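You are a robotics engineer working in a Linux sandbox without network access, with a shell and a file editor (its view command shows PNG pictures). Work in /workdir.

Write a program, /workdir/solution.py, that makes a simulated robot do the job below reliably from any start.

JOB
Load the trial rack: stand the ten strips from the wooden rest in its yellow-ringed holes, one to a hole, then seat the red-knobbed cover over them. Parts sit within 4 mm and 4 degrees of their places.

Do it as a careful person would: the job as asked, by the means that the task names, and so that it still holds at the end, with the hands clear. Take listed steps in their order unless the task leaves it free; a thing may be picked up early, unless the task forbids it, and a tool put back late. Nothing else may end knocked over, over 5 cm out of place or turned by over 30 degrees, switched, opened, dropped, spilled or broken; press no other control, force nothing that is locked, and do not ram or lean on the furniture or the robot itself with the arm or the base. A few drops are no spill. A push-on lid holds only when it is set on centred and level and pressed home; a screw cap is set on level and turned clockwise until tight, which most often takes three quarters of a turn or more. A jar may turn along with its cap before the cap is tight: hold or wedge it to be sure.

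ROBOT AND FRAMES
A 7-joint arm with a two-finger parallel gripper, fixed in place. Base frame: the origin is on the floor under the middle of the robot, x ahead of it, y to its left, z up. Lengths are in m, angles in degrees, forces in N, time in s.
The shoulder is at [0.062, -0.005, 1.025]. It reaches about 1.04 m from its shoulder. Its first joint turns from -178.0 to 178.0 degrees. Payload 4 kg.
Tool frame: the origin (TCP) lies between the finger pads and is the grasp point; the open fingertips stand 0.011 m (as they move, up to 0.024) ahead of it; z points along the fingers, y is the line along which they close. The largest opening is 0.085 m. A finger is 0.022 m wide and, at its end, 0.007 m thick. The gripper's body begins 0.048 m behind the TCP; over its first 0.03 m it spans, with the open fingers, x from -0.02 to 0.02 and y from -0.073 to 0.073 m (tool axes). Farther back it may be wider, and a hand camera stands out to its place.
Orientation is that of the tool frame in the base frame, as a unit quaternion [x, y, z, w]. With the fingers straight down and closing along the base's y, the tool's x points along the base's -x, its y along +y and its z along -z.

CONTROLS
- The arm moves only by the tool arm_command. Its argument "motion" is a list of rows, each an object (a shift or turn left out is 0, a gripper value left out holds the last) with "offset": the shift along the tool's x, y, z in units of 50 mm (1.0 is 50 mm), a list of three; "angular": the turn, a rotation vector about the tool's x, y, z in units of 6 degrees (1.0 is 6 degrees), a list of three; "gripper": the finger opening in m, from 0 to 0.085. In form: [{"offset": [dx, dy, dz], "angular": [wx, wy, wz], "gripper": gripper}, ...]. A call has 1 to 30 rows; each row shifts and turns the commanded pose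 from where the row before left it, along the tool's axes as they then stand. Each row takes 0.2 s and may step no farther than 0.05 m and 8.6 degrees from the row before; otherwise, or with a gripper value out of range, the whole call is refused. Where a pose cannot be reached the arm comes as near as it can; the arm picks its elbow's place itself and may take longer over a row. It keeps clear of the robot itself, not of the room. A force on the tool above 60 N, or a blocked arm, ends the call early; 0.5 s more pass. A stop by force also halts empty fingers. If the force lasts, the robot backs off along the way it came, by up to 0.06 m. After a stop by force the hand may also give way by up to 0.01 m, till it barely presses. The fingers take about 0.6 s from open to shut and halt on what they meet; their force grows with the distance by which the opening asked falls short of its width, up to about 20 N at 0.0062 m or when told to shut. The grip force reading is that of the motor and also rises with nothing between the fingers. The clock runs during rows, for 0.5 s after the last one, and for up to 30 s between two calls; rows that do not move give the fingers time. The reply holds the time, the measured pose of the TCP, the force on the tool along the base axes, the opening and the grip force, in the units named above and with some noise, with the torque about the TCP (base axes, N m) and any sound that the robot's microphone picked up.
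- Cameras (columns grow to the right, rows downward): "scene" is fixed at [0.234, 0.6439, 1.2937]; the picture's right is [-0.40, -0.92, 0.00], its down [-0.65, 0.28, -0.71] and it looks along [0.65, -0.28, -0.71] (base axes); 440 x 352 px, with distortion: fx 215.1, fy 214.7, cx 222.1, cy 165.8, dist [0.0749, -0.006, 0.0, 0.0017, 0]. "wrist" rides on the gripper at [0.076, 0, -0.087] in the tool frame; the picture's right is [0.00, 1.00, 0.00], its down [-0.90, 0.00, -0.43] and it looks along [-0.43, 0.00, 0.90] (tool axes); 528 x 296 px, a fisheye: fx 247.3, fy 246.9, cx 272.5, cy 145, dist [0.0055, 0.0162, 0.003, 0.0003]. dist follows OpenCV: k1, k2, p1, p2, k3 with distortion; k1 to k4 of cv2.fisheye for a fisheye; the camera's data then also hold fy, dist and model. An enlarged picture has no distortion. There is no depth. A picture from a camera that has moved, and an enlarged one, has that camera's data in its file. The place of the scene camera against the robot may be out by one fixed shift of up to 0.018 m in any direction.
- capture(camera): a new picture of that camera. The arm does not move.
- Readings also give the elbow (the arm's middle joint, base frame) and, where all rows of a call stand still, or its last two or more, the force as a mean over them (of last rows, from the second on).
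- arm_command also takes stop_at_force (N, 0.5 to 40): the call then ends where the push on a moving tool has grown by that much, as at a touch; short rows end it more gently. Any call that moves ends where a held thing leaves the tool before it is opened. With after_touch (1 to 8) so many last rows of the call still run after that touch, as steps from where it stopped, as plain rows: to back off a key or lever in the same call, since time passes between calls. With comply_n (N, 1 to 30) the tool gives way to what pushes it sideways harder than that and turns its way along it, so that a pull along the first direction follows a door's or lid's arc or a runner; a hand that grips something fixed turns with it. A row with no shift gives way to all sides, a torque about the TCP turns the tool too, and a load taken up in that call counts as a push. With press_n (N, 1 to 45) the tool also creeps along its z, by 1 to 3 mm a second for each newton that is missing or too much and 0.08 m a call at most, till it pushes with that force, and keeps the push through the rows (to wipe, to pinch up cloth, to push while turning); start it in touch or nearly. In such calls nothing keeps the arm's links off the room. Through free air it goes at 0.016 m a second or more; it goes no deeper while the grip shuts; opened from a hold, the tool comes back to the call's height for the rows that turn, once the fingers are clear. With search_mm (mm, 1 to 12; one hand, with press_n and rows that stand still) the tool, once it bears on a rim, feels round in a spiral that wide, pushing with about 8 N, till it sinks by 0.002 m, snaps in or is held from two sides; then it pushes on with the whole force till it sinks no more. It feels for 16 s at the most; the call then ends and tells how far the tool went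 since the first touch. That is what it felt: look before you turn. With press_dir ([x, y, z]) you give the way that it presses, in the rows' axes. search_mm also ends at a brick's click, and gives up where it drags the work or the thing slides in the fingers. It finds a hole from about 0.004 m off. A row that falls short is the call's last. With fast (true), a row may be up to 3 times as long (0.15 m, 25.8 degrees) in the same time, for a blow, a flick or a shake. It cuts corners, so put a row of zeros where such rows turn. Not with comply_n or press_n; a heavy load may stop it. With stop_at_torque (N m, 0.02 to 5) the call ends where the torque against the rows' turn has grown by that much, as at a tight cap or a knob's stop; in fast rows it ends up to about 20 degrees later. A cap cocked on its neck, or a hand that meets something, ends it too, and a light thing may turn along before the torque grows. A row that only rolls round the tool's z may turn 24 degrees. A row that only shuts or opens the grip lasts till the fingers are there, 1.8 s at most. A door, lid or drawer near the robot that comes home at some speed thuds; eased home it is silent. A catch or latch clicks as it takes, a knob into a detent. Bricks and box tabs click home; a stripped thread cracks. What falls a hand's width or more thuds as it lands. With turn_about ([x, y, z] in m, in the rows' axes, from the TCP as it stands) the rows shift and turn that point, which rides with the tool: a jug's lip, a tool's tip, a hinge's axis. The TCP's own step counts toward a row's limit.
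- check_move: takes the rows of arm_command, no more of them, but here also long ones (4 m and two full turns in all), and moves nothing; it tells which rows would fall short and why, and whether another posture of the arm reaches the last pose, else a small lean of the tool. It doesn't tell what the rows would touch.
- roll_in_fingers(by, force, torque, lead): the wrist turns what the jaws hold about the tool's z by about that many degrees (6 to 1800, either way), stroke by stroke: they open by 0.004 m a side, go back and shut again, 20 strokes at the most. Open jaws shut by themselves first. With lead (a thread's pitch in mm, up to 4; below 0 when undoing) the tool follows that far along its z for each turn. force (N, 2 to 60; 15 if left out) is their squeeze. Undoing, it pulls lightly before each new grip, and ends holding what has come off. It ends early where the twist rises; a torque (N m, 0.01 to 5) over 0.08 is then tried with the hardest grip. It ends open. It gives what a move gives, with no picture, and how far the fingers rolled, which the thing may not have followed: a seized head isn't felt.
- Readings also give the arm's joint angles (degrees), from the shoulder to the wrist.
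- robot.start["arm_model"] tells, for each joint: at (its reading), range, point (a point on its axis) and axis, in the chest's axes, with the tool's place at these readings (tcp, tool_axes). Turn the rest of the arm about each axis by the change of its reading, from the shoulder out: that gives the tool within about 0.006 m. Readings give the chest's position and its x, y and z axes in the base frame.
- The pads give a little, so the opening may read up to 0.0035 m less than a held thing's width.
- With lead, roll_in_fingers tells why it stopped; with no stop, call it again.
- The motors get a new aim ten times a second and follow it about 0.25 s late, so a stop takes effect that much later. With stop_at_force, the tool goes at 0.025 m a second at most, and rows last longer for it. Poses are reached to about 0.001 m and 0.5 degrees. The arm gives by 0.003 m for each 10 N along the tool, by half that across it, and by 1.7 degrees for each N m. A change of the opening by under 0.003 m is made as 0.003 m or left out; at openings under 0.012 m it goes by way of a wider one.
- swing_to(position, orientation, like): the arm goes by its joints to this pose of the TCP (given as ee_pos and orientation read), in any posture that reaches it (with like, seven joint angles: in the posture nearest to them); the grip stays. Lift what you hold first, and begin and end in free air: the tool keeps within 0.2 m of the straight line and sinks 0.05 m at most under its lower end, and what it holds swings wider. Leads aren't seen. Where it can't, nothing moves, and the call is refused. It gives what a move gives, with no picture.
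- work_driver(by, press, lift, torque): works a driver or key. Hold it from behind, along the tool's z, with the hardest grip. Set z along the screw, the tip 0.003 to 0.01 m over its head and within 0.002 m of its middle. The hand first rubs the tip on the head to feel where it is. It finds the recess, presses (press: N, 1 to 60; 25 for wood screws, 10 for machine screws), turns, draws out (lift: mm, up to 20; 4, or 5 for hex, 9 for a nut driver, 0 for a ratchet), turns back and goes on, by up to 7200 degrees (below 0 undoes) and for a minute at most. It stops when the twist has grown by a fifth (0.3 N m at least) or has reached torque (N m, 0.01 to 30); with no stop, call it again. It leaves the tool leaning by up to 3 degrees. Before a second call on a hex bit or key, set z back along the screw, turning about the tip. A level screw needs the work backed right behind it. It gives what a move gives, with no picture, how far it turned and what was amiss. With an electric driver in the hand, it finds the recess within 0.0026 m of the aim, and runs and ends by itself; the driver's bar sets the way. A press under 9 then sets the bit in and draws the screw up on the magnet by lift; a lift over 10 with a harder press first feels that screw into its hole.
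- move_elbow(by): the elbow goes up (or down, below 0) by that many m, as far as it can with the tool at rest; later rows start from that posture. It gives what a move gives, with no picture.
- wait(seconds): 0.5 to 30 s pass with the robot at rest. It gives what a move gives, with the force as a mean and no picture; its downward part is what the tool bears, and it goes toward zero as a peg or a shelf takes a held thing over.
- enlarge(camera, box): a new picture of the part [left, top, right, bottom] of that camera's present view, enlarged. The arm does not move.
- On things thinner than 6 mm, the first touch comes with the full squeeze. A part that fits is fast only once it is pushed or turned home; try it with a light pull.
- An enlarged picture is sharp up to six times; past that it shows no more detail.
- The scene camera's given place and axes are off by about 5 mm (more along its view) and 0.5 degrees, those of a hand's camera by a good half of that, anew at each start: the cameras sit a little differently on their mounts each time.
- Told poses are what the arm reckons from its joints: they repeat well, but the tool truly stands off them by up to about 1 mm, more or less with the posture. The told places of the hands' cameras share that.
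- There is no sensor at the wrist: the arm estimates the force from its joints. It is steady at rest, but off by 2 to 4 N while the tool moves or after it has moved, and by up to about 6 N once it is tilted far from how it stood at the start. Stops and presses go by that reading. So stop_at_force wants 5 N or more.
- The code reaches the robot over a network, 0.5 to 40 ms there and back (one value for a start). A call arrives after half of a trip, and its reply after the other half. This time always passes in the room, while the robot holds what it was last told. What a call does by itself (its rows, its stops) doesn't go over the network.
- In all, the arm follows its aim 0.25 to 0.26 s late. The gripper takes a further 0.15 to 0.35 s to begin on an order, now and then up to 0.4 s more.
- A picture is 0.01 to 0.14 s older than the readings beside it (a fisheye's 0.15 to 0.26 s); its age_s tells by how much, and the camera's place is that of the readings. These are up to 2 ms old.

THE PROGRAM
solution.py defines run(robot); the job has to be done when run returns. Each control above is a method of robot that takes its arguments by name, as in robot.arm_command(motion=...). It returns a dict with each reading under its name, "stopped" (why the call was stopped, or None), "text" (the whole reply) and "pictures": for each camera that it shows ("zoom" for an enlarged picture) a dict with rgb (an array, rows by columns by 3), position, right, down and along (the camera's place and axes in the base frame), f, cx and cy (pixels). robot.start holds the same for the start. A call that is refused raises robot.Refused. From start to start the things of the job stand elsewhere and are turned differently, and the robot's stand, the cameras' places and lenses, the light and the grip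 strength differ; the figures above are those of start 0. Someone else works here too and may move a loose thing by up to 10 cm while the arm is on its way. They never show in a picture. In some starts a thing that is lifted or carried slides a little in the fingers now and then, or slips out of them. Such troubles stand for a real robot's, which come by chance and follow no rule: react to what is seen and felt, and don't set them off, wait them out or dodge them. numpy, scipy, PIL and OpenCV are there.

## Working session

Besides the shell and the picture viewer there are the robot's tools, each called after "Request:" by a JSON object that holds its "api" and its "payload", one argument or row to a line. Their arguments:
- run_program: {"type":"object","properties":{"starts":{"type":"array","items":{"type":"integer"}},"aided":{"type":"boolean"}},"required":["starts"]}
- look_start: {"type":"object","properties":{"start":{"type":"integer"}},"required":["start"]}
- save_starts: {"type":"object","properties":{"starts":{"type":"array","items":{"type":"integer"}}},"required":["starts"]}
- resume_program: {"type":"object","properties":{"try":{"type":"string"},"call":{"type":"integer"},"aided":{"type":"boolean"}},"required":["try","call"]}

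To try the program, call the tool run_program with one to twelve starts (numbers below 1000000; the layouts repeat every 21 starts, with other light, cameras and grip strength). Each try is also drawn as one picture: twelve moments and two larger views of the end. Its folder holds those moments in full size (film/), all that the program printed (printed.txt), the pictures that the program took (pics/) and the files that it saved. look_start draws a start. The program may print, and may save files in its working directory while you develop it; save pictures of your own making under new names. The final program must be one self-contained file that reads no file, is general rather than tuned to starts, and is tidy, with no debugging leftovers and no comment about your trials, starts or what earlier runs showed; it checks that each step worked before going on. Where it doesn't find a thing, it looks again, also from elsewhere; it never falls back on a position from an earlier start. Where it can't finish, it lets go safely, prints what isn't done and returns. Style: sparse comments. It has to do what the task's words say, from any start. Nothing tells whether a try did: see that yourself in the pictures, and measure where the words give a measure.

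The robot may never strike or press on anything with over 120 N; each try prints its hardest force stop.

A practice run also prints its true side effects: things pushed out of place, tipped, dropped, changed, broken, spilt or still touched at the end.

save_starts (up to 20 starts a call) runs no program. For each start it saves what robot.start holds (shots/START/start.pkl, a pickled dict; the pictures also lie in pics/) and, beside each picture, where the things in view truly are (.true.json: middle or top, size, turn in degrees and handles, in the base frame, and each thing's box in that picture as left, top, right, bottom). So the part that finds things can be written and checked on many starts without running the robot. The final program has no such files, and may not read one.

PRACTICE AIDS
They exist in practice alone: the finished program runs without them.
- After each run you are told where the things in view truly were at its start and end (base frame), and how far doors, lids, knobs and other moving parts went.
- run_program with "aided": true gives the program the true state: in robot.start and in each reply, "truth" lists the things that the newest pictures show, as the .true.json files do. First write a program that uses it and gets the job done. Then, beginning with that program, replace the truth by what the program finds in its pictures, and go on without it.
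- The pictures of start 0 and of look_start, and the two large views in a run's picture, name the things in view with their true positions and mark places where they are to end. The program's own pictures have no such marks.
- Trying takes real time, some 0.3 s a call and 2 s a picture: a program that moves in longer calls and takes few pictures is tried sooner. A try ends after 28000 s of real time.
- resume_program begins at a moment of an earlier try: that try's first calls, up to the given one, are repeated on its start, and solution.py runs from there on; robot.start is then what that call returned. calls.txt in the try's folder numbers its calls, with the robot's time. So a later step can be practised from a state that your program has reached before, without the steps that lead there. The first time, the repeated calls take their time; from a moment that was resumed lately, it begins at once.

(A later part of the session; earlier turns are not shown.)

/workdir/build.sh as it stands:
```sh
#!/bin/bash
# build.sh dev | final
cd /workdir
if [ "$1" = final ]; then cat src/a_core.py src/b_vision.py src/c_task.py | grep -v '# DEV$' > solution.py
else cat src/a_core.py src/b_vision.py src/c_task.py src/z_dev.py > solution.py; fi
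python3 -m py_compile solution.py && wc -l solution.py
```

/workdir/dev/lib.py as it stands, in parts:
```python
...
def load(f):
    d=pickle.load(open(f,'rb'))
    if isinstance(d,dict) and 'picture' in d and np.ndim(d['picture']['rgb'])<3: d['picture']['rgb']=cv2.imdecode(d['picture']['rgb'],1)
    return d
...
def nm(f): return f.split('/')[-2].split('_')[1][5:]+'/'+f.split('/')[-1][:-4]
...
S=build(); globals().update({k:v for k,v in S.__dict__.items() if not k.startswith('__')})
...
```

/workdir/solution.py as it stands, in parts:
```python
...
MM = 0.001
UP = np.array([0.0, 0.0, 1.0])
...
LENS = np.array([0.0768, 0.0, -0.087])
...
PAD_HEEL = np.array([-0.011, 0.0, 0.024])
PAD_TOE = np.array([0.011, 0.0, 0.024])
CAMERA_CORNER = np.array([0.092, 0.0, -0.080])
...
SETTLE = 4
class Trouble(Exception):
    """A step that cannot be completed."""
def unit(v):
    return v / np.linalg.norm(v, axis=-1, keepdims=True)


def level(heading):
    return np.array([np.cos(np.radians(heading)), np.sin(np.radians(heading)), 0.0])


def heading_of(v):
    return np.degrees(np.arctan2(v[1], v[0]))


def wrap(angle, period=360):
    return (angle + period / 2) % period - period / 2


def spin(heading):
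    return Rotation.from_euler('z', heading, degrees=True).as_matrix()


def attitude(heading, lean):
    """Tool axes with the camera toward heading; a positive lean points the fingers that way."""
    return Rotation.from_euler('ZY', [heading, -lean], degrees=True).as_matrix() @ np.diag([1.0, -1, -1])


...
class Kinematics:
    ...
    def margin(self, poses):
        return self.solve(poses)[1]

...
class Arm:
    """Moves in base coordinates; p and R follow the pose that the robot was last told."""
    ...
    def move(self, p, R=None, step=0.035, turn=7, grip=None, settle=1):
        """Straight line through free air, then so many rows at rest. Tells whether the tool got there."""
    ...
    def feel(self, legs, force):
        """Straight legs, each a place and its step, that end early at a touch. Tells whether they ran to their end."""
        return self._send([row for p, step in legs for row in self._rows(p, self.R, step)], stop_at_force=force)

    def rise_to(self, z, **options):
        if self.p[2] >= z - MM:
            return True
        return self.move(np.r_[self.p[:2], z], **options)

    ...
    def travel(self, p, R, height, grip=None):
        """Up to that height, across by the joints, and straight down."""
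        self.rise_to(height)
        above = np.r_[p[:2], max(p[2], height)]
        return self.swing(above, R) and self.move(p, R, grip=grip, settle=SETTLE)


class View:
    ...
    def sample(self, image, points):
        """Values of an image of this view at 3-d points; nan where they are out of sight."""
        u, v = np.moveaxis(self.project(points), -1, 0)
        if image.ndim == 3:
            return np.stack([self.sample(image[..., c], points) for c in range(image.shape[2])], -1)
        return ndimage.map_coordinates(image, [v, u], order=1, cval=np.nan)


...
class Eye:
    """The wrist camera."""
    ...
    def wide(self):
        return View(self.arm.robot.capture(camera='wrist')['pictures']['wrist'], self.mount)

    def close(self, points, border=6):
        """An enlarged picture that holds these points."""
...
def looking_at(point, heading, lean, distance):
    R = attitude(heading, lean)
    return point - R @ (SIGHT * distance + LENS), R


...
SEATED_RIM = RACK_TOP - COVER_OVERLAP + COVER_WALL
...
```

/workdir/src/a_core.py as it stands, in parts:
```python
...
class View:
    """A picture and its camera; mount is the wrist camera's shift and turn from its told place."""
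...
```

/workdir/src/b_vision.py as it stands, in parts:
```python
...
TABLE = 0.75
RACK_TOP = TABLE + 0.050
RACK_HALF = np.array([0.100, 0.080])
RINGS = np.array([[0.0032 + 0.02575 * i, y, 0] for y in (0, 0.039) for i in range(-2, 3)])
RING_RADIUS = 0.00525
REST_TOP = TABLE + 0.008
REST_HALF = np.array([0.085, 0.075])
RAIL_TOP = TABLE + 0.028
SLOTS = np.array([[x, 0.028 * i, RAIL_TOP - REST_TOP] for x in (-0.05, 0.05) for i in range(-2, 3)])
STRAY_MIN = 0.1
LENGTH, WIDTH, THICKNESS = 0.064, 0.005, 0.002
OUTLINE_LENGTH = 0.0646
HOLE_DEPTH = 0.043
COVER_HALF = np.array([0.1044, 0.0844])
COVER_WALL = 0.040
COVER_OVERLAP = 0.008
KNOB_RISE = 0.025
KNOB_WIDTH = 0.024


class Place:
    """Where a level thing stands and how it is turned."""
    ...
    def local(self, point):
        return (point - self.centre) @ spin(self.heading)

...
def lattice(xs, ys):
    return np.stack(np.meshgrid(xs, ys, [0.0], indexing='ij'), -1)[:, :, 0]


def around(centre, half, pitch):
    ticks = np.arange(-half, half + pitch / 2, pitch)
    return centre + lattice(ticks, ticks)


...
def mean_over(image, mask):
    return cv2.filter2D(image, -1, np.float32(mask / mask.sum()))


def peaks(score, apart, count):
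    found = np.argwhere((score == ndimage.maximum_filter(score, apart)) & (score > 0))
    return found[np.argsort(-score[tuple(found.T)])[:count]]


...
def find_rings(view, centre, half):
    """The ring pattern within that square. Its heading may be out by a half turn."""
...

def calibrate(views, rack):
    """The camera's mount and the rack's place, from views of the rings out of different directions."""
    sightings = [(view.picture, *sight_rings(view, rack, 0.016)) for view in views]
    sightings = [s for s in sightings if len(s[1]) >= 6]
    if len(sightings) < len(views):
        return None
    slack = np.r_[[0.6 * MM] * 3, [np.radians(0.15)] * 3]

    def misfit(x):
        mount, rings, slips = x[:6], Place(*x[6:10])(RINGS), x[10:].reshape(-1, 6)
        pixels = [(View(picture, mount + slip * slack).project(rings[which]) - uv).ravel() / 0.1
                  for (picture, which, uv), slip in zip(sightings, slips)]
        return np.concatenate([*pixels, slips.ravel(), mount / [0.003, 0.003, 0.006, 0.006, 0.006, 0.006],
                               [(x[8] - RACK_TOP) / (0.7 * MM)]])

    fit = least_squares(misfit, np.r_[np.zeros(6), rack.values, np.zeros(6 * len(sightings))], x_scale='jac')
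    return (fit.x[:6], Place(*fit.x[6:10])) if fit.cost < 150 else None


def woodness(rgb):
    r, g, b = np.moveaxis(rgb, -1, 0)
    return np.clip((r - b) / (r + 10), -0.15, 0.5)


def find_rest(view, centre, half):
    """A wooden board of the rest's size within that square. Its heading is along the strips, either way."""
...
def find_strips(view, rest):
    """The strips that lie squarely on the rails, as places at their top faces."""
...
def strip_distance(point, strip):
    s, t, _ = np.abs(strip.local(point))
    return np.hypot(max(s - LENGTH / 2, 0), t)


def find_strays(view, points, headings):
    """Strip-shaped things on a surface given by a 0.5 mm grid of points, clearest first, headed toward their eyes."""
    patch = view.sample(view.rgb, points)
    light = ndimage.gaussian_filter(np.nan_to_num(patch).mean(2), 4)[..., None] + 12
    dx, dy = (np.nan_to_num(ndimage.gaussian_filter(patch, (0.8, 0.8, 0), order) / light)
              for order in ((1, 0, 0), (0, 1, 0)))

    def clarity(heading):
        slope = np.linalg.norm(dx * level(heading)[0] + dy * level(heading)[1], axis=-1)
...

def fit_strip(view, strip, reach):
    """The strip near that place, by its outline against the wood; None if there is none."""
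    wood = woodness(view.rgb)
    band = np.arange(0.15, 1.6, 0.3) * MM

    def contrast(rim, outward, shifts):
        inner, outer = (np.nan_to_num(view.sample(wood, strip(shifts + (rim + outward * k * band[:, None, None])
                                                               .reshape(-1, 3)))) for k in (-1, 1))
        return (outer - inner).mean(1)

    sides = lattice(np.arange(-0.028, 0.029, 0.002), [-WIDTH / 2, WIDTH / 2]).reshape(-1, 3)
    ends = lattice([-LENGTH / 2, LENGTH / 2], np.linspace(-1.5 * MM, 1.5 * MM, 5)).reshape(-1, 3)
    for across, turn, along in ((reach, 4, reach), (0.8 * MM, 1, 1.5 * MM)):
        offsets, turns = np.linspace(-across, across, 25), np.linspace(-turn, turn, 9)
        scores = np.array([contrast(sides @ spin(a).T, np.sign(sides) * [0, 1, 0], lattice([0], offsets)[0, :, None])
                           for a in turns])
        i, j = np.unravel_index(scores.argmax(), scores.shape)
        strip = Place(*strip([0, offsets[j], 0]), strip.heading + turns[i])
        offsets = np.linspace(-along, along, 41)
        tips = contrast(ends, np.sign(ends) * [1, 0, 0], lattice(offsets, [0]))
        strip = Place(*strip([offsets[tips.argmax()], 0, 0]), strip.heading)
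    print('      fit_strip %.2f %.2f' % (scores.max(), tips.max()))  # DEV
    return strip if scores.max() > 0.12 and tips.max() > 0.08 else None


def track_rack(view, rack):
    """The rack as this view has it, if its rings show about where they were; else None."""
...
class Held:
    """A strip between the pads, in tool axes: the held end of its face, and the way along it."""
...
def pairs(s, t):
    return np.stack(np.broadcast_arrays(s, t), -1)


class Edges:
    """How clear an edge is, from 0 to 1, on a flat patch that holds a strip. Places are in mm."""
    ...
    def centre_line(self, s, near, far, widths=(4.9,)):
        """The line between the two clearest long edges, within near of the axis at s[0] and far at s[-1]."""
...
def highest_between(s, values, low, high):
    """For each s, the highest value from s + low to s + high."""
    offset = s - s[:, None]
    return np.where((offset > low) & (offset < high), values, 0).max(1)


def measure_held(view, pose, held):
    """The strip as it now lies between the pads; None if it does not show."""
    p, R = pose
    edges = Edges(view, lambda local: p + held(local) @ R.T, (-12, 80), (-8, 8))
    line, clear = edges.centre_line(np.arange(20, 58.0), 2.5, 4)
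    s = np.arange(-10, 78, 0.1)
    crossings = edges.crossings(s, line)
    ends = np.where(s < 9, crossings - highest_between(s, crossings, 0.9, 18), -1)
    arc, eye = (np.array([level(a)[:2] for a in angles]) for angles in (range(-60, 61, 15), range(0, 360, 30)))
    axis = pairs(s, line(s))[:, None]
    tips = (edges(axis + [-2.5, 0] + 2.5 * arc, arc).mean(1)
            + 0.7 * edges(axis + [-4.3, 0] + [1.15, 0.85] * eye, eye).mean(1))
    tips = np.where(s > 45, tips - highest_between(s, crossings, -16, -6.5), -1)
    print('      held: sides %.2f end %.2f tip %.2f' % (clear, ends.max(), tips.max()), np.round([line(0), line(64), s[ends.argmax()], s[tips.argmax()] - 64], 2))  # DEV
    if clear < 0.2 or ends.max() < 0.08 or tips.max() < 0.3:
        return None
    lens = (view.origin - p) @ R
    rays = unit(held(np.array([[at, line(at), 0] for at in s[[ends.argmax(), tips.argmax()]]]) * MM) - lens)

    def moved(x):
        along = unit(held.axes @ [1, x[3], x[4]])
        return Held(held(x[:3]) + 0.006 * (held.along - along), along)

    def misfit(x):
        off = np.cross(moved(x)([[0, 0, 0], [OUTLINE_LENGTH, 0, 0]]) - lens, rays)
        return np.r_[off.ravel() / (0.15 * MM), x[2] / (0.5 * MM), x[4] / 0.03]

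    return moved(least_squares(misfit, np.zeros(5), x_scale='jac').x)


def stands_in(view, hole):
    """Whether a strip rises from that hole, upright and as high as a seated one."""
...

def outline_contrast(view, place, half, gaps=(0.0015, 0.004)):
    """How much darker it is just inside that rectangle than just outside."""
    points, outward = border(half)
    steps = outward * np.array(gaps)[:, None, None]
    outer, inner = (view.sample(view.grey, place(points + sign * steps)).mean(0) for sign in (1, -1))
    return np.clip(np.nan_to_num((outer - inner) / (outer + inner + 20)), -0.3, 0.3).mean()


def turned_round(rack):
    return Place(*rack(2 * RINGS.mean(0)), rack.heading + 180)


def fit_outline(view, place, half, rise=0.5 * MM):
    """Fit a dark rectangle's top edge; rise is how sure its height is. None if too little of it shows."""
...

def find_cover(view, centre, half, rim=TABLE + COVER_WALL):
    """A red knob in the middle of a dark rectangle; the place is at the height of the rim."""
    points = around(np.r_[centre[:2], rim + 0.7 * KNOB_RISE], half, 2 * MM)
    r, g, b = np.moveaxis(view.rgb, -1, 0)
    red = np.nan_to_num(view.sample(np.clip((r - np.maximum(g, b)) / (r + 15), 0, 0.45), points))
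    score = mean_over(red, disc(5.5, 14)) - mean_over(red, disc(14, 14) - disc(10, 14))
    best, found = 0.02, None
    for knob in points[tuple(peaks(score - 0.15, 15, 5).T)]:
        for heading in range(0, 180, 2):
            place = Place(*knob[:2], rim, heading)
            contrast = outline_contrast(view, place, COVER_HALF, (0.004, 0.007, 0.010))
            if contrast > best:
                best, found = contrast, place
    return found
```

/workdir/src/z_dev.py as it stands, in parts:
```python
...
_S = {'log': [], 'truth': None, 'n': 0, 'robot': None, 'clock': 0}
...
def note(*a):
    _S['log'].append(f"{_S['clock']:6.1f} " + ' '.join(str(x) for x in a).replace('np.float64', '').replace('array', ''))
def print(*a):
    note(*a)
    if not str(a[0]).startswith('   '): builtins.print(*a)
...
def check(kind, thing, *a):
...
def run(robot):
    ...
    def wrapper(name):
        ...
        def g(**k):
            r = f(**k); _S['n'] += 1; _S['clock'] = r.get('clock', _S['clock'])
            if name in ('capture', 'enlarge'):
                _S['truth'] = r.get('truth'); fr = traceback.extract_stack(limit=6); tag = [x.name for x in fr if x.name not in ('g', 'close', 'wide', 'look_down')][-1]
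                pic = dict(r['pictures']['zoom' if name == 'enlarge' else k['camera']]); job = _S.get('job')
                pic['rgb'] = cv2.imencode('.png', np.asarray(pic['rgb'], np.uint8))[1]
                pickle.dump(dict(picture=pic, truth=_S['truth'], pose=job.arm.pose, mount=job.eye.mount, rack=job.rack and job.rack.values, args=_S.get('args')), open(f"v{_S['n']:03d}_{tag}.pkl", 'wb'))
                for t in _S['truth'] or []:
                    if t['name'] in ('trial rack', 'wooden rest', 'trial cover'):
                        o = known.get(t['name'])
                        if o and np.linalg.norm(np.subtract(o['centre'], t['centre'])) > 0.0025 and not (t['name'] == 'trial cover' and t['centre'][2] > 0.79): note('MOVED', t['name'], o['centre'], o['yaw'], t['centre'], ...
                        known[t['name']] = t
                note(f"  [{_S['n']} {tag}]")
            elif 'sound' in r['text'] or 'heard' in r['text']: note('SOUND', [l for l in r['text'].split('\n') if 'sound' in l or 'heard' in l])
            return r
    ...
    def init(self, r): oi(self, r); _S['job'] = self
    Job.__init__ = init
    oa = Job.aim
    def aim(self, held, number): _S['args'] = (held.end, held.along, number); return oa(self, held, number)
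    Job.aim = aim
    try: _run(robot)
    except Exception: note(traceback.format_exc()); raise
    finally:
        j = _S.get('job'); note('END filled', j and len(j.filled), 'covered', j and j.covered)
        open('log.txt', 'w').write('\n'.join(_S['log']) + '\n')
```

View /workdir/m1.png

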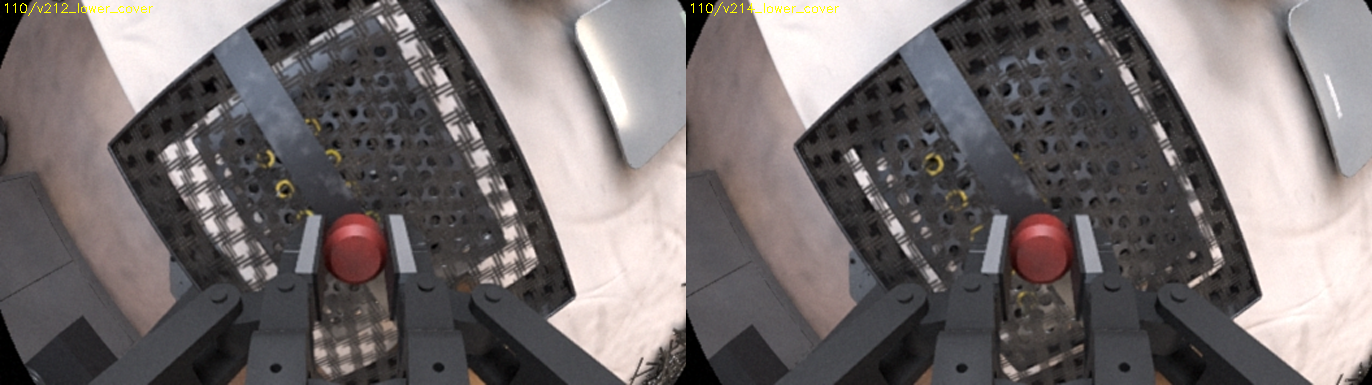

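```bash
cd /workdir/dev; cat > t28.py <<'E'
from lib import *
S.print=lambda *a:None
for f in sorted(glob.glob('/workdir/runs/01[456]*/v*_lower_cover.pkl'))[::2]:
    d=load(f); v=View(d['picture'],d['mount']); rack=Place(*d['rack'])
    sh=around(np.zeros(3),0.06,0.003).reshape(-1,3)
    c=np.array([outline_contrast(v,Place(*(rack.centre+s),rack.heading),RACK_HALF,(0.002,0.004,0.006)) for s in sh])
    r=np.linalg.norm(sh,axis=1)
    print(nm(f),'%.3f'%c[r.argmin()],sh[c.argmax()][:2]*1e3,'%.3f'%c.max(),'far max %.3f'%c[r>0.012].max(), 'far p95 %.3f'%np.percentile(c[r>0.012],95))
E
python3 t28.py
```

```text
1/v222_lower_cover 0.123 [-12.  60.] 0.145 far max 0.145 far p95 0.078
12/v212_lower_cover 0.125 [ 6. 60.] 0.165 far max 0.165 far p95 0.077
105/v222_lower_cover 0.120 [21. 60.] 0.149 far max 0.149 far p95 0.072
107/v216_lower_cover 0.126 [0. 0.] 0.126 far max 0.118 far p95 0.068
108/v212_lower_cover 0.144 [0. 0.] 0.144 far max 0.138 far p95 0.071
109/v208_lower_cover 0.136 [-60.  60.] 0.154 far max 0.154 far p95 0.078
111/v213_lower_cover 0.105 [27.  0.] 0.117 far max 0.117 far p95 0.057
112/v211_lower_cover 0.115 [51. 60.] 0.135 far max 0.135 far p95 0.079
113/v223_lower_cover 0.050 [ 48. -48.] 0.146 far max 0.146 far p95 0.082
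115/v209_lower_cover 0.121 [30. 57.] 0.139 far max 0.139 far p95 0.066
118/v211_lower_cover 0.148 [0. 0.] 0.148 far max 0.132 far p95 0.072
110/v212_lower_cover 0.142 [0. 0.] 0.142 far max 0.128 far p95 0.074
116/v209_lower_cover 0.128 [0. 0.] 0.128 far max 0.128 far p95 0.071
119/v212_lower_cover 0.149 [0. 0.] 0.149 far max 0.131 far p95 0.077
120/v209_lower_cover 0.126 [ 60. -27.] 0.142 far max 0.142 far p95 0.073
121/v209_lower_cover 0.125 [0. 0.] 0.125 far max 0.124 far p95 0.066
123/v209_lower_cover 0.133 [0. 0.] 0.133 far max 0.115 far p95 0.072
124/v209_lower_cover 0.143 [0. 0.] 0.143 far max 0.142 far p95 0.075
125/v208_lower_cover 0.122 [ 0. 45.] 0.136 far max 0.136 far p95 0.071
126/v209_lower_cover 0.103 [21. 60.] 0.163 far max 0.163 far p95 0.077
127/v212_lower_cover 0.105 [-12.  60.] 0.131 far max 0.131 far p95 0.071
```

```bash
cd /workdir && cp -r src /tmp/src_before_recovery && python3 - <<'E'
import re
p='src/b_vision.py'; s=open(p).read()
s=s.replace("STRAY_MIN = 0.1\n","")
a=s.index("def find_strays("); b=s.index("def fit_strip(")
s=s[:a]+'''def find_strays(view, points):
    """Strip-shaped things on a surface that is given by a 0.5 mm grid of points, the clearest first."""
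    patch = view.sample(view.rgb, points)
    light = ndimage.gaussian_filter(np.nan_to_num(patch).mean(2), 4)[..., None] + 12
    dx, dy = (np.nan_to_num(ndimage.gaussian_filter(patch, (0.8, 0.8, 0), order) / light)
              for order in ((1, 0, 0), (0, 1, 0)))

    def clarity(heading):
        slope = np.linalg.norm(dx * level(heading)[0] + dy * level(heading)[1], axis=-1)
        return np.float32(slope / (slope + 0.06))

    wood = np.nan_to_num(woodness(patch), nan=1)
    headings, scores = range(0, 180, 2), []
    for heading in headings:
        s, t, _ = np.moveaxis(around(np.zeros(3), 44, 0.5) @ spin(heading), -1, 0)
        across, along = clarity(heading + 90), clarity(heading)
        sides = np.min([mean_over(across, (abs(s - at) < 9) & (abs(t - side) < 0.4))
                        for at in (-18, 0, 18) for side in (-2.4, 2.4)], 0)
        beyond = mean_over(across, (abs(abs(s) - 39) < 4) & (abs(abs(t) - 2.4) < 0.4))
        face = (abs(s) < 25) & (abs(t) < 1.2)
        ends = mean_over(along, (abs(abs(s) - 31.5) < 1.5) & (abs(t) < 1.5))
        scores.append((sides - mean_over(along, face) + 0.5 * (ends - beyond)) * (mean_over(wood, face) < 0.22))
    scores = np.array(scores)
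    strays = []
    for i, j in peaks(scores.max(0) - 0.35, 15, 60):
        if all(strip_distance(points[i, j], other) > 0.005 for other in strays):
            strays.append(Place(*points[i, j], headings[scores[:, i, j].argmax()]))
            strays[-1].score = scores[:, i, j].max()  # DEV
    return strays


'''+s[b:]
a=s.index("def measure_held("); b=s.index("    def moved(x):")
s=s[:a]+'''def trace_strip(view, to_base):
    """The square end and the pierced tip of a strip that runs along a patch's x, and how clear that tip is."""
    edges = Edges(view, to_base, (-12, 80), (-8, 8))
    line, clear = edges.centre_line(np.arange(20, 58.0), 2.5, 4)
    s = np.arange(-10, 78, 0.1)
    crossings = edges.crossings(s, line)
    ends = np.where(s < 9, crossings - highest_between(s, crossings, 0.9, 18), -1)
    arc, eye = (np.array([level(a)[:2] for a in angles]) for angles in (range(-60, 61, 15), range(0, 360, 30)))
    axis = pairs(s, line(s))[:, None]
    tips = (edges(axis + [-2.5, 0] + 2.5 * arc, arc).mean(1)
            + 0.7 * edges(axis + [-4.3, 0] + [1.15, 0.85] * eye, eye).mean(1))
    tips = np.where(s > 45, tips - highest_between(s, crossings, -16, -6.5), -1)
    print('      held: sides %.2f end %.2f tip %.2f' % (clear, ends.max(), tips.max()), np.round([line(0), line(64), s[ends.argmax()], s[tips.argmax()] - 64], 2))  # DEV
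    if clear < 0.2 or ends.max() < 0.08 or tips.max() < 0.3:
        return None, 0
    return np.array([[at, line(at), 0] for at in s[[ends.argmax(), tips.argmax()]]]) * MM, tips.max()


def fit_stray(view, stray):
    """The strip at about that place, headed toward its pierced tip; None if it is no strip."""
    patches = [Place(*stray([-way * LENGTH / 2, 0, 0]), stray.heading + 90 - 90 * way) for way in (1, -1)]
    patch, ends, _ = max(((patch, *trace_strip(view, patch)) for patch in patches), key=lambda fit: fit[2])
    if ends is None or abs(ends[1, 0] - ends[0, 0] - LENGTH) > 0.009:
        return None
    return Place(*patch(ends.mean(0)), patch.heading + heading_of(ends[1] - ends[0]))


def measure_held(view, pose, held):
    """The strip as it now lies between the pads; None if it does not show."""
    p, R = pose
    ends, _ = trace_strip(view, lambda local: p + held(local) @ R.T)
    if ends is None:
        return None
    lens = (view.origin - p) @ R
    rays = unit(held(ends) - lens)

'''+s[b:]
s=s.replace("def find_cover(view, centre, half, rim=TABLE + COVER_WALL):","def find_cover(view, centre, half, rim=RESTING_RIM):")
s=s.replace("COVER_OVERLAP = 0.008\n","COVER_OVERLAP = 0.008\nRESTING_RIM = TABLE + COVER_WALL\nSEATED_RIM = RACK_TOP - COVER_OVERLAP + COVER_WALL\n")
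s=s.replace("RING_RADIUS = 0.00525\n","RING_RADIUS = 0.00525\nHOLE_DEPTH = 0.043\n").replace("OUTLINE_LENGTH = 0.0646\nHOLE_DEPTH = 0.043\n","OUTLINE_LENGTH = 0.0646\n")
s=s.replace("[[x, 0.028 * i, RAIL_TOP - REST_TOP] for x","[[x, 0.028 * i, RAIL_TOP + THICKNESS - REST_TOP] for x")
open(p,'w').write(s)
E
cat > src/c_task.py <<'E'


CARRY_HEIGHT = TABLE + 0.22
CLEAR_HEIGHT = TABLE + 0.34
WIDE, AJAR, NARROW = 0.085, 0.05, 0.013


def require(condition, failure):
    if not condition:
        raise Trouble(failure)


def square(centre, half):
    return around(centre, half, 2 * half).reshape(-1, 3)


def strip_grasp(strip, lean):
    """The pads astride the strip's rear end, short of the rail."""
    R = attitude(strip.heading, lean)
    inset = 0.011 - 0.009 / np.tan(np.radians(lean))
    return strip([inset - LENGTH / 2, 0, -0.010]) - R @ PAD_HEEL, R


def knob_grasp(cover, heading, lean):
    R = attitude(heading, lean)
    p = cover([0, 0, 0.016]) - R @ [0, 0, 0.016]
    return p + UP * (cover.centre[2] + 0.005 - (p + R @ PAD_HEEL)[2]), R


def carried(pose, source, target):
    """The tool's pose when what it holds has gone from source to target."""
    turn = spin(target.heading - source.heading)
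    return target.centre + turn @ (pose[0] - source.centre), turn @ pose[1]


class Job:
    def __init__(self, robot):
        self.arm = Arm(robot)
        self.eye = Eye(self.arm)
        self.kinematics = self.arm.kinematics
        self.rack = self.rest = self.cover = self.approach = self.held = None
        for camera in ('wrist', 'scene'):
            self.rest = self.rest or find_rest(View(robot.start['pictures'][camera]), self.kinematics.shoulder, 0.95)
        self.bearing = self.kinematics.bearing(self.rest.centre if self.rest else self.arm.p)
        self.strips, self.filled = [], set()

    def holds_strip(self):
        return 0.0012 < self.arm.gap < 0.008

    def holds_cover(self):
        return abs(self.arm.gap - KNOB_WIDTH) < 0.005

    def outward(self, place):
        """The same place, headed away from the robot."""
        bearing = self.kinematics.bearing(place.centre)
        return Place(*place.centre, bearing + wrap(place.heading - bearing, 180))

    # Looking

    def look_from(self, p, R, height=CARRY_HEIGHT):
        return self.arm.travel(p, R, height, None if self.holds_strip() else WIDE)

    def look_down(self, point, distance=0.28, half=0.13, height=CARRY_HEIGHT):
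        poses = [looking_at(point, self.kinematics.bearing(point), lean, distance) for lean in (25, 30, 35, 15, 5)]
        self.look_from(*poses[np.minimum(self.kinematics.margin(poses), 5).argmax()], height)
        return self.eye.close(square(point, half))

    def search(self, finder, name):
        """Look over the table from one bearing after another."""
        for offset in (0, 25, -25, 55, -55, 90, -90, 130, -130):
            bearing = self.bearing + offset
            p = np.r_[self.kinematics.shoulder[:2], CLEAR_HEIGHT + 0.03] + 0.47 * level(bearing)
            if self.look_from(p, attitude(bearing, 33), CLEAR_HEIGHT):
                view = self.eye.wide()
                self.rest = self.rest or find_rest(view, view.origin, 0.5)
                self.cover = self.cover or find_cover(view, view.origin, 0.5)
                found = finder(view, view.origin, 0.5)
                if found:
                    return found
        raise Trouble(f'the {name} is not to be seen')

    def locate_rack(self):
        for attempt in range(4):
            if attempt or not self.rack:
                self.rack = self.search(find_rings, 'rack')
            view = self.look_down(self.rack(RINGS.mean(0)))
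            rack = find_rings(view, self.rack.centre, 0.2)
            if rack:
                rack = track_rack(view, max(rack, turned_round(rack), key=lambda r: rack_contrast(view, r)))
            if rack and rack_contrast(view, rack) > 0.08:
                self.rack, self.bearing = rack, self.kinematics.bearing(rack.centre)
                check('rack', rack)  # DEV
                return view
        raise Trouble('the rings of the rack do not show')

    def locate_rest(self):
        for attempt in range(4):
            if attempt or not self.rest:
                self.rest = self.search(find_rest, 'wooden rest')
            for _ in range(2):
                view = self.look_down(self.rest.centre + 0.02 * UP)
                aim, self.rest = self.rest, find_rest(view, self.rest.centre, 0.2)
                if not self.rest:
                    break
                if np.linalg.norm(self.rest.centre - aim.centre) < 0.025:
                    self.strips = find_strips(view, self.rest)
                    check('rest', self.rest, len(self.strips))  # DEV
                    return
        raise Trouble('the wooden rest does not show')

    def locate_cover(self):
        for attempt in range(4):
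            if attempt or not self.cover:
                self.cover = self.search(find_cover, 'cover')
            for _ in range(2):
                aim, self.cover = self.cover, self.sight_cover(self.cover.centre)
                if not self.cover:
                    break
                if np.linalg.norm(self.cover.centre - aim.centre) < 0.025:
                    check('cover', self.cover)  # DEV
                    return
        raise Trouble('the cover does not show')

    def sight_cover(self, spot):
        """The cover near that spot, whether it stands on the table or on the rack."""
        view = self.look_down(spot, 0.29, 0.135, CLEAR_HEIGHT)
        for rim in sorted((RESTING_RIM, SEATED_RIM, SEATED_RIM + COVER_OVERLAP), key=lambda z: abs(z - spot[2])):
            cover = find_cover(view, spot, 0.15, rim)
            cover = cover and fit_outline(view, cover, COVER_HALF, 0.02)
            if cover:
                return cover
        return None

    def calibrate(self):
        for _ in range(3):
            views = [self.locate_rack()]
            self.rest = self.rest or self.search(find_rest, 'wooden rest')
            self.choose_approach()
            rings = self.rack(RINGS)
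            for heading, lean in ((self.bearing - 0.4 * wrap(self.approach - self.bearing), 20), (self.approach, -25)):
                self.look_from(*looking_at(rings.mean(0), heading, lean, 0.22))
                views.append(self.eye.close(rings, 22))
            result = fit_mount(views, self.rack)
            if result:
                self.eye.mount, self.rack = result
                note('mount', np.round(self.eye.mount * [1e3, 1e3, 1e3, 57.3, 57.3, 57.3], 2))  # DEV
                check('rack', self.rack)  # DEV
                return
        raise Trouble('the views of the rack do not agree')

    # Taking strips

    def next_strip(self):
        """The strip that can be taken with the steepest lean, and that lean."""
        options = [(strip, lean) for strip in self.strips for lean in (45, 42, 39, 36, 33, 30, 27)]
        poses = [strip_grasp(self.outward(strip), lean) for strip, lean in options]
        margins = self.kinematics.margin([(p + rise * UP, R) for p, R in poses for rise in (0, 0.04)])
        options = [option for option, margin in zip(options, margins.reshape(-1, 2).min(1)) if margin > 3]
        require(options, 'the strips are out of reach')
        strip, lean = max(options, key=lambda o: o[1] + np.linalg.norm(o[0].centre - self.kinematics.shoulder))
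        self.strips.remove(strip)
        return self.outward(strip), lean

    def pinch(self):
        self.arm.grip(0)
        if not self.holds_strip():
            self.arm.grip(NARROW)
        return self.holds_strip()

    def take_strip(self, expected, lean):
        arm = self.arm
        p, R = strip_grasp(expected, lean)
        if not arm.travel(p + 0.035 * UP, R, CARRY_HEIGHT, NARROW):
            return False
        strip = fit_strip(self.eye.close(expected([[-0.042, 0, 0], [0.042, 0, 0]])), expected, 0.006)
        check('strip', strip, lean)  # DEV
        if not strip or np.linalg.norm(strip.centre - expected.centre) > 0.005:
            return False
        p, R = strip_grasp(strip, lean)
        if not (arm.move(p + 0.022 * UP, R) and arm.feel([(p + 0.003 * UP, 0.005), (p, 0.0015)], 12) and self.pinch()):
            return False
        p, R = arm.pose
        self.held = Held((strip([-LENGTH / 2, 0, 0]) - p) @ R * [1, 0, 1], level(strip.heading) @ R * [1, 0, 1])
        arm.rise_to(p[2] + 0.03, step=0.01)
        return self.holds_strip()

    def laying_pose(self, place):
        R = attitude(place.heading, self.held.lean)
        return place.centre - R @ self.held([LENGTH / 2, 0, 0]), R

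    def lay_down(self, place):
        arm = self.arm
        p, R = self.laying_pose(place)
        arm.travel(p + 0.035 * UP, R, CARRY_HEIGHT)
        arm.feel([(np.r_[arm.p[:2], p[2]], 0.0015)], 9)
        note('STRAY laid at', round((arm.p - p)[2] / MM, 1), arm.gap)  # DEV
        arm.grip(NARROW)
        arm.move(arm.p + 0.035 * UP, step=0.01)

    def lying_surface(self, spot):
        """Points round that spot, each as high as the face of a strip that has dropped there."""
        points = around(np.r_[spot[:2], TABLE + THICKNESS], 0.15, 0.5 * MM)
        for place, half, z in ((self.rest, REST_HALF, REST_TOP + 0.013), (self.rack, RACK_HALF, RACK_TOP + THICKNESS)):
            points[np.all(np.abs(place.local(points)[..., :2]) < half, -1), 2] = z
        return points

    def take_stray(self, stray):
        """Take a strip by its middle, with the fingertips on what it lies on."""
        arm = self.arm
        for _ in range(2):
            above = np.r_[stray.centre[:2], max(stray.centre[2] + 0.08, RACK_TOP + 0.06)]
            pose = above, attitude(stray.heading, 0)
            if self.kinematics.margin([pose])[0] < 1 or not self.look_from(*pose):
                return False
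            stray = fit_stray(self.eye.close(stray([[-0.048, 0, 0], [0.048, 0, 0]])), stray)
            check('strip', stray, 'STRAY')  # DEV
            if not stray:
                return False
        if not arm.move(np.r_[stray.centre[:2], above[2]], attitude(stray.heading, 0), grip=NARROW, settle=SETTLE):
            return False
        p = stray.centre + PAD_TOE[2] * UP
        arm.feel([(p + 0.014 * UP, 0.004), (p - 0.016 * UP, 0.001)], 9)
        note('STRAY touch at', round((arm.p - p)[2] / MM, 1), arm.reading['wrist_force'])  # DEV
        if arm.p[2] > p[2] + 0.012 or not self.pinch():
            return False
        # The strip may be anywhere on the pads: the highest place is assumed and the rest is left to touch.
        self.held = Held(np.array([-LENGTH / 2, 0, 0.003]), np.array([1.0, 0, 0]))
        arm.rise_to(above[2], step=0.01)
        return self.holds_strip()

    def fetch_stray(self):
        """Find a strip that has left the rails, at or between the rest and the rack, and lay it back."""
        slots = [self.outward(Place(*spot, self.rest.heading)) for spot in self.rest(SLOTS)
                 if all(strip_distance(spot, strip) > 0.015 for strip in self.strips)]
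        for spot in np.linspace(self.rest.centre, self.rack.centre, 3):
            strays = find_strays(self.look_down(spot), self.lying_surface(spot))
            strays = [stray for stray in strays if np.linalg.norm(stray.centre - spot) < 0.15
                      and all(strip_distance(stray.centre, strip) > 0.008 for strip in self.strips)]
            for stray in strays: check('strip', stray, 'STRAY candidate %.2f' % stray.score)  # DEV
            if slots and any(self.take_stray(stray) for stray in strays[:3]):
                self.lay_down(slots[self.kinematics.margin([self.laying_pose(slot) for slot in slots]).argmax()])
                return True
        return False

    def survey(self):
        """Count the strips on the rest and bring back those that are missing."""
        for _ in range(4):
            self.locate_rest()
            if len(self.strips) + len(self.filled) >= len(RINGS) or not self.fetch_stray():
                break
        require(self.strips, 'no strip is left on the rest')
        self.choose_approach()

    # Standing strips

    def choose_approach(self):
        """The side of the rack on which the hand stays while it holds a strip upright."""
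        side = np.sign(wrap(self.kinematics.bearing(self.rest.centre) - self.bearing))
        headings = self.bearing + side * np.array([110, 120, 100, 130, 90, 145, 75, 160])
        corners = self.rack(RINGS[[0, 4, 5, 9]]) + 0.05 * UP
        poses = [(p, attitude(heading, lean)) for heading in headings for p in corners for lean in (-45, -58)]
        margins = self.kinematics.margin(poses).reshape(len(headings), -1).min(1)
        self.approach = headings[np.minimum(margins, 12).argmax()]
        note('approach', round(self.approach - self.bearing), np.round(margins))  # DEV

    def next_hole(self):
        """The free hole farthest from the hand, so that the hand never passes over a standing strip."""
        return min(set(range(len(RINGS))) - self.filled, key=lambda i: self.rack(RINGS[i]) @ level(self.approach))

    def upright(self, tip):
        R = attitude(self.approach, self.held.lean - 90)
        return tip - R @ self.held.tip, R

    def insertion_depth(self, p, R):
        """How far the tool may go down from this pose, at which the tip is level with the plate."""
        corner = p + R @ CAMERA_CORNER
        beside = np.any(np.abs(self.rack.local(corner)[:2]) > RACK_HALF + 0.03)
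        floor = RAIL_TOP + 0.008 if beside else RACK_TOP + 0.006
        return min((p + R @ PAD_TOE)[2] - RACK_TOP - 0.0025, corner[2] - floor, HOLE_DEPTH - 0.0005)

    def aiming_pose(self, number, attempt):
        """The tip near its hole, where no standing strip lies behind it in the picture."""
        stubs = (self.rack(RINGS[list(self.filled)])[:, None] + np.outer(np.linspace(0, 0.022, 8), UP)).reshape(-1, 3)
        tip = self.held(lattice(np.linspace(0.048, 0.078, 8), [0])[:, 0])
        poses = []
        for back in (0, 0.015, 0.03, 0.045, 0.06):
            for side in (0, 0.007, -0.007, 0.013, -0.013):
                p, R = self.upright(self.rack(RINGS[number]) + spin(self.approach) @ [back, side, 0.026])
                if np.all(unit(tip - LENS) @ unit((stubs - p) @ R - LENS).T < np.cos(0.05)):
                    poses.append((p, R))
        return poses[attempt % len(poses)] if poses else (p, R)

    def aim(self, number):
        """Measure the strip and the rings in one picture; None for what does not show."""
        p, R = self.arm.pose
        hole = self.rack(RINGS[number])
        rings = [ring for ring in self.rack(RINGS) if np.linalg.norm(ring - hole) < 0.03]
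        view = self.eye.close([*(p + self.held([[-0.010, 0, 0], [0.075, 0, 0]]) @ R.T), *rings], 16)
        return measure_held(view, (p, R), self.held), track_rack(view, self.rack)

    def insert(self, number, dodge):
        """Lower the strip into its hole. Tells whether it is deep enough to be let go."""
        arm = self.arm
        p, R = self.upright(self.rack(RINGS[number]) + spin(self.approach) @ dodge)
        depth = self.insertion_depth(p, R)
        if not arm.move(p + 0.005 * UP, R, step=0.008, settle=2):
            return False
        if arm.feel([(p - 0.004 * UP, 0.001), (p - (depth - 0.003) * UP, 0.004), (p - depth * UP, 0.0015)], 9):
            return True
        note('   touch at', round((p - arm.p)[2] / MM, 1), arm.reading['wrist_force'])  # DEV
        if p[2] - arm.p[2] < 0.004 or not self.holds_strip():
            return False
        return arm.feel([(p - depth * UP, 0.002)], 12) or p[2] - arm.p[2] > min(depth, 0.038) - 0.004

    def stand(self):
        """Bring the held strip to the next hole. Tells whether it then stands there."""
        arm = self.arm
        dodges = [(0, 0, 0), (0, 0, 0), (1.3, 0, 0), (-1.3, 0, 0), (0, 0.9, 0), (0, -0.9, 0)]
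        away = True
        for attempt in range(12):
            number = self.next_hole()
            pose = self.aiming_pose(number, attempt)
            if away:
                arm.travel(*pose, CARRY_HEIGHT)
            else:
                arm.rise_to(pose[0][2], step=0.008)
                arm.move(*pose, settle=SETTLE)
            if not self.holds_strip():
                note('LOST', arm.pose[0])  # DEV
                arm.grip(NARROW)
                return self.stands(number)
            if not dodges:
                break
            measured, rack = self.aim(number)
            away = rack is None
            if away:
                self.locate_rack()
                self.choose_approach()
            elif measured:
                drift = np.linalg.norm(measured.tip - self.held.tip)
                self.rack, self.held = rack, measured
                check('held', self.held, arm.pose, self.rack(RINGS[number]))  # DEV
                if drift < 0.003 and self.insert(number, np.array(dodges.pop(0)) * MM):
                    note('   released at', round((self.upright(self.rack(RINGS[number]))[0] - arm.pose[0])[2] / MM, 1))  # DEV
                    arm.grip(NARROW)
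                    arm.move(arm.p + 0.055 * UP, step=0.012, settle=SETTLE)
                    return self.stands(number)
        return False

    def stands(self, number):
        """Look whether a strip stands in that hole, and count the hole as filled if so."""
        for shift in (0, 0.012, -0.024):
            if shift:
                self.arm.move(self.arm.p + shift * level(self.approach + 90), settle=SETTLE)
            view = self.eye.close(square(self.rack(RINGS[number]) + 0.01 * UP, 0.022), 10)
            if stands_in(view, (track_rack(view, self.rack) or self.rack)(RINGS[number])):
                self.filled.add(number)
                return True
        return False

    def load_strips(self):
        for _ in range(2 * len(RINGS)):
            if not self.strips:
                self.survey()
            strip, lean = self.next_strip()
            try:
                if not (self.take_strip(strip, lean) and self.stand()):
                    self.strips = []
            finally:
                if self.holds_strip():
                    self.lay_down(strip)
            if len(self.filled) == len(RINGS):
                return
        raise Trouble('the strips do not go into their holes')

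    # The cover

    def cover_route(self, source, target):
        """Places of the cover: up, toward the robot and so clear of what stands behind it, across, and over target."""
        height = max(source.centre[2] + 0.02, RACK_TOP + 0.045 + COVER_WALL)
        back = [place.centre - 0.05 * level(self.kinematics.bearing(place.centre)) for place in (source, target)]
        spots = [source.centre, back[0], np.mean(back, 0), back[1], target.centre]
        headings = [source.heading] * 3 + [target.heading] * 2
        return [Place(*spot[:2], height, heading) for spot, heading in zip(spots, headings)]

    def turned_like_cover(self, place):
        """The same place, headed the way that needs the least turn of the wrist."""
        heading = self.cover.heading + self.kinematics.bearing(place.centre) - self.kinematics.bearing(self.cover.centre)
        return Place(*place.centre, heading + wrap(place.heading - heading, 180))

    def take_cover(self, target):
        """Grip the knob so that the hand can also bring the cover to the target."""
        arm, cover = self.arm, self.cover
        here, there = (self.kinematics.bearing(place.centre) for place in (cover, target))
        twist = wrap(target.heading - cover.heading - there + here)
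        route = [cover, *self.cover_route(cover, target), target]
        grips = [(here - share * twist, lean) for lean in (15, 22, 30) for share in (0.5, 0.25, 0)]
        poses = [carried(knob_grasp(cover, *grip), cover, place) for grip in grips for place in route]
        margins = self.kinematics.margin(poses).reshape(len(grips), -1).min(1)
        grip = grips[np.minimum(margins, 6).argmax()]
        note('cover grip', round(twist), np.round([grip[0] - here, grip[1]]), np.round(margins))  # DEV
        p, R = knob_grasp(cover, *grip)
        if not arm.travel(p + 0.06 * UP, R, CLEAR_HEIGHT, AJAR):
            return False
        cover = fit_outline(self.eye.wide(), cover, COVER_HALF)
        check('cover', cover)  # DEV
        if not cover or np.linalg.norm(cover.centre - self.cover.centre) > 0.006:
            return False
        p, R = knob_grasp(cover, *grip)
        if not (arm.move(p + 0.03 * UP) and arm.feel([(p, 0.004)], 12)):
            return False
        arm.grip(0)
        self.cover = cover
        return self.holds_cover()

    def move_cover(self, place, step=0.025):
        arm = self.arm
        before = Place(*arm.p, heading_of(arm.R[:, 0]))
        arrived = arm.move(*carried((arm.p, arm.R), self.cover, place), step=step, turn=5)
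        after = Place(*arm.p, heading_of(arm.R[:, 0]))
        self.cover = Place(*after(before.local(self.cover.centre)), self.cover.heading + after.heading - before.heading)
        return arrived and self.holds_cover()

    def sink_cover(self, rim, step):
        """Straight down to that height of the rim. Tells whether the way was free."""
        arm, start = self.arm, self.arm.p
        free = arm.feel([(start + (rim - self.cover.centre[2]) * UP, step)], 12)
        self.cover = Place(*(self.cover.centre + arm.p - start), self.cover.heading)
        return free

    def carry_cover(self, target):
        """Carry the cover over the target and lower it until it bears. Tells whether that was at the target's height."""
        if not (self.holds_cover() and all(self.move_cover(place) for place in self.cover_route(self.cover, target))):
            return False
        for rise, step in ((COVER_OVERLAP + 0.008, 0.003), (-0.007, 0.0015)):
            self.arm.move(self.arm.p, settle=2)
            self.cover = fit_outline(self.eye.wide(), self.cover, COVER_HALF, 0.01) or self.cover
            check('cover', self.cover)  # DEV
            if not self.move_cover(Place(*target.centre[:2], self.cover.centre[2] - 0.002, target.heading), 0.012):
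                return False
            if not self.sink_cover(target.centre[2] + rise, step):
                break
        note('   cover bears at', round((self.cover.centre - target.centre)[2] / MM, 1), self.arm.reading['wrist_force'])  # DEV
        return self.cover.centre[2] < target.centre[2] + 0.003

    def seat_cover(self):
        home = None
        for attempt in range(8):
            self.locate_cover()
            if abs(self.cover.centre[2] - SEATED_RIM) < 0.003:
                return
            if self.cover.centre[2] < RESTING_RIM + 0.01:
                home = self.cover
                self.locate_rack()
                targets = [Place(*self.rack.centre[:2], SEATED_RIM, self.rack.heading), home]
            else:
                targets = [home]
            if attempt == 7 or not home:
                break
            targets = [self.turned_like_cover(target) for target in targets]
            if self.take_cover(targets[0]) and not any(self.carry_cover(target) for target in targets):
                if self.holds_cover():
                    self.sink_cover(RESTING_RIM - 0.005, 0.003)
            self.arm.grip(AJAR)
            self.arm.move(self.arm.p + 0.05 * UP, step=0.012)
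        raise Trouble('the cover does not seat')


def run(robot):
    job = Job(robot)
    try:
        job.calibrate()
        job.load_strips()
        job.seat_cover()
    except Trouble as trouble:
        print(f'Not done: {trouble}. {len(job.filled)} of {len(RINGS)} strips stand; the cover is not seated.')
    job.arm.rise_to(CARRY_HEIGHT)
E
python3 - <<'E'
p='/workdir/src/b_vision.py'; s=open(p).read()
s=s.replace("def calibrate(views, rack):","def fit_mount(views, rack):")
s=s.replace("def outline_contrast(view, place, half, gaps=(0.0015, 0.004)):","def outline_contrast(view, place, half, gaps):")
s=s.replace("def turned_round(rack):","def rack_contrast(view, rack):\n    return outline_contrast(view, rack, RACK_HALF, (0.004, 0.008))\n\n\ndef turned_round(rack):")
open(p,'w').write(s)
p='/workdir/src/z_dev.py'; s=open(p).read()
s=s.replace("def aim(self, held, number): _S['args'] = (held.end, held.along, number); return oa(self, held, number)","def aim(self, number): _S['args'] = (self.held.end, self.held.along, number); return oa(self, number)")
s=s.replace("'covered', j and j.covered)","'cover z', j and j.cover and round(j.cover.centre[2], 4))")
s=s.replace("('g', 'close', 'wide', 'look_down')","('g', 'close', 'wide', 'look_down', '<genexpr>')")
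open(p,'w').write(s)
E
cd /workdir; ./build.sh dev; python3 -m pyflakes solution.py 2>/dev/null | head; grep -h "bears" runs/01[456]*/log.txt | awk '{print $5, $8}' | tr '\n' ' '; grep -h -A3 "sight_cover" runs/01[456]*/log.txt | grep " cover \[.* 83[0-9]\.\| cover \[.* 82[0-9]\." | cut -c1-140
```

```text
1252 solution.py
-1.9 4.9] -0.9 0.7] -1.5 8.4] -0.6 10.0] -1.2 6.9] -1.6 6.8] -1.6 7.0] -1.1 5.3] 0.4 6.2] -1.2 8.3] -1.5 2.9] -0.8 9.0] -1.5 9.0] -1.1 6.7] -1.2 9.8] -1.3 6.6] -1.1 6.1] -2.0 5.8] -2.5 8.6] -1.4 5.8] -0.5 6.4]  445.1 cover [691. 111. 832.] 102.2 [-0.8 -0.8  0.1] ('err', array([-0.91,  0.53,  0.63]), np.float64(0.2), 0)
 430.2 cover [563. 126. 833.] 104.5 [-0.4 -0.5  1.1] ('err', array([ 0.48, -0.09,  1.56]), np.float64(0.5), 0)
 465.6 cover [589. 116. 832.] 91.6 [-1.1 -0.7 -0.4] ('err', array([-0.21, -0.03,  0.11]), np.float64(0.6), 0)
 430.1 cover [562. 116. 832.] 13.6 [ 0.4 -0.2  0. ] ('err', array([ 0.87, -1.29,  0.53]), np.float64(-0.4), 0)
 439.4 cover [681. 201. 832.] 17.4 [-0.5  1.   0.2] ('err', array([1.03, 0.19, 0.69]), np.float64(-0.6), 0)
 444.8 cover [708. 271. 833.] 81.7 [1.5 0.4 0.5] ('err', array([0.76, 0.18, 1.03]), np.float64(-0.3), 0)
 463.2 cover [722. 187. 832.] 88.8 [ 0.2  0.2 -0.1] ('err', array([-0.81, -0.24,  0.38]), np.float64(-0.2), 0)
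 439.7 cover [ 486. -471.  832.] 84.3 [ 0.7 -1.3  0.1] ('err', array([-0.85,  0.29,  0.61]), np.float64(0.3), 0)
 470.7 cover [710. 168. 833.] 14.2 [0.1 0.2 0.6] ('err', array([-0.56,  0.02,  1.1 ]), np.float64(0.2), 0)
 429.0 cover [724.  94. 832.] 87.0 [-0.2  0.2 -0.1] ('err', array([-0.09,  0.64,  0.37]), np.float64(-0.0), 0)
 436.5 cover [678. 133. 831.] 148.6 [-0.1 -1.5 -0.5] ('err', array([ 0.46, -0.3 , -0.04]), np.float64(-0.4), 0)
 500.4 cover [675. 165. 832.] 89.2 [ 0.9 -0.3  0.5] ('err', ([0.57, 1.32, 0.98]), (0.2), 0)
 429.7 cover [652. 135. 833.] 103.0 [-2.2 -1.5  0.8] ('err', ([ 0.85, -0.25,  1.25]), (0.0), 0)
 441.2 cover [762. 201. 832.] 97.1 [0.7 0.4 0.1] ('err', ([ 0.13, -0.41,  0.61]), (0.1), 0)
 453.2 cover [649. 298. 832.] 120.3 [ 0.7 -0.  -0. ] ('err', ([-0.58, -0.69,  0.46]), (0.3), 0)
 491.6 cover [687.  65. 832.] 12.0 [0.5 0.6 0.3] ('err', ([0.01, 0.56, 0.75]), (0.0), 0)
 493.1 cover [640. 134. 832.] 1.0 [-0.8 -0.7 -0.1] ('err', ([ 0.12, -0.03,  0.37]), (-0.0), 0)
 443.9 cover [667. 233. 832.] 67.4 [-0.6 -1.3 -0.4] ('err', ([-0.78, -0.6 ,  0.05]), (0.4), 0)
 422.7 cover [574. 185. 832.] -1.8 [-0.8 -1.2  0. ] ('err', ([0.47, 0.39, 0.5 ]), (0.2), 0)
 456.4 cover [589. 116. 832.] 91.3 [-0.5 -0.7  0.2] ('err', ([0.38, 0.21, 0.72]), (0.3), 0)
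 436.7 cover [693. 111. 832.] 102.0 [ 0.1 -0.2  0.4] ('err', ([-0.09,  0.01,  0.88]), (-0.0), 0)
```

```bash
cd /workdir && python3 - <<'E'
p='src/c_task.py'; s=open(p).read()
a=s.index("    def seat_cover(self):"); b=s.index("def run(robot):")
s=s[:a]+'''    def shift_cover(self, *targets):
        """Take the cover to the first of these places at which it goes down fully, and let it go."""
        targets = [self.turned_like_cover(target) for target in targets]
        if self.take_cover(targets[0]) and not any(self.carry_cover(target) for target in targets):
            if self.holds_cover():
                self.sink_cover(RESTING_RIM - 0.005, 0.003)
        self.arm.grip(AJAR)
        self.arm.move(self.arm.p + 0.05 * UP, step=0.012)

    def seat_cover(self):
        self.locate_cover()
        home = self.cover
        for _ in range(6):
            if self.cover.centre[2] < RESTING_RIM + 0.01:
                home = self.cover
                self.locate_rack()
                self.shift_cover(Place(*self.rack.centre[:2], SEATED_RIM, self.rack.heading), home)
            else:
                self.shift_cover(home)
            self.locate_cover()
            if abs(self.cover.centre[2] - SEATED_RIM) < 0.003:
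                return
        raise Trouble('the cover does not go down over the rack')


'''+s[b:]
open(p,'w').write(s)
E
./build.sh final; grep -n "note(\|check(\|print(\|DEV" solution.py; python3 - <<'E'
import ast,sys,builtins
src=open('/workdir/solution.py').read(); t=ast.parse(src)
names={n.id for n in ast.walk(t) if isinstance(n,ast.Name) and isinstance(n.ctx,ast.Load)}|{n.attr for n in ast.walk(t) if isinstance(n,ast.Attribute)}
defs={n.name for n in ast.walk(t) if isinstance(n,(ast.FunctionDef,ast.ClassDef))}|{x.id for n in t.body if isinstance(n,ast.Assign) for tg in n.targets for x in ast.walk(tg) if isinstance(x,ast.Name)}
print('unused',sorted(d for d in defs-names if not d.startswith('__')))
print('max line',max(map(len,src.split('\n'))), [i+1 for i,l in enumerate(src.split('\n')) if len(l)>120])
E
```

```text
1172 solution.py
1171:        print(f'Not done: {trouble}. {len(job.filled)} of {len(RINGS)} strips stand; the cover is not seated.')
unused ['run']
max line 121 [1085, 1127]
```

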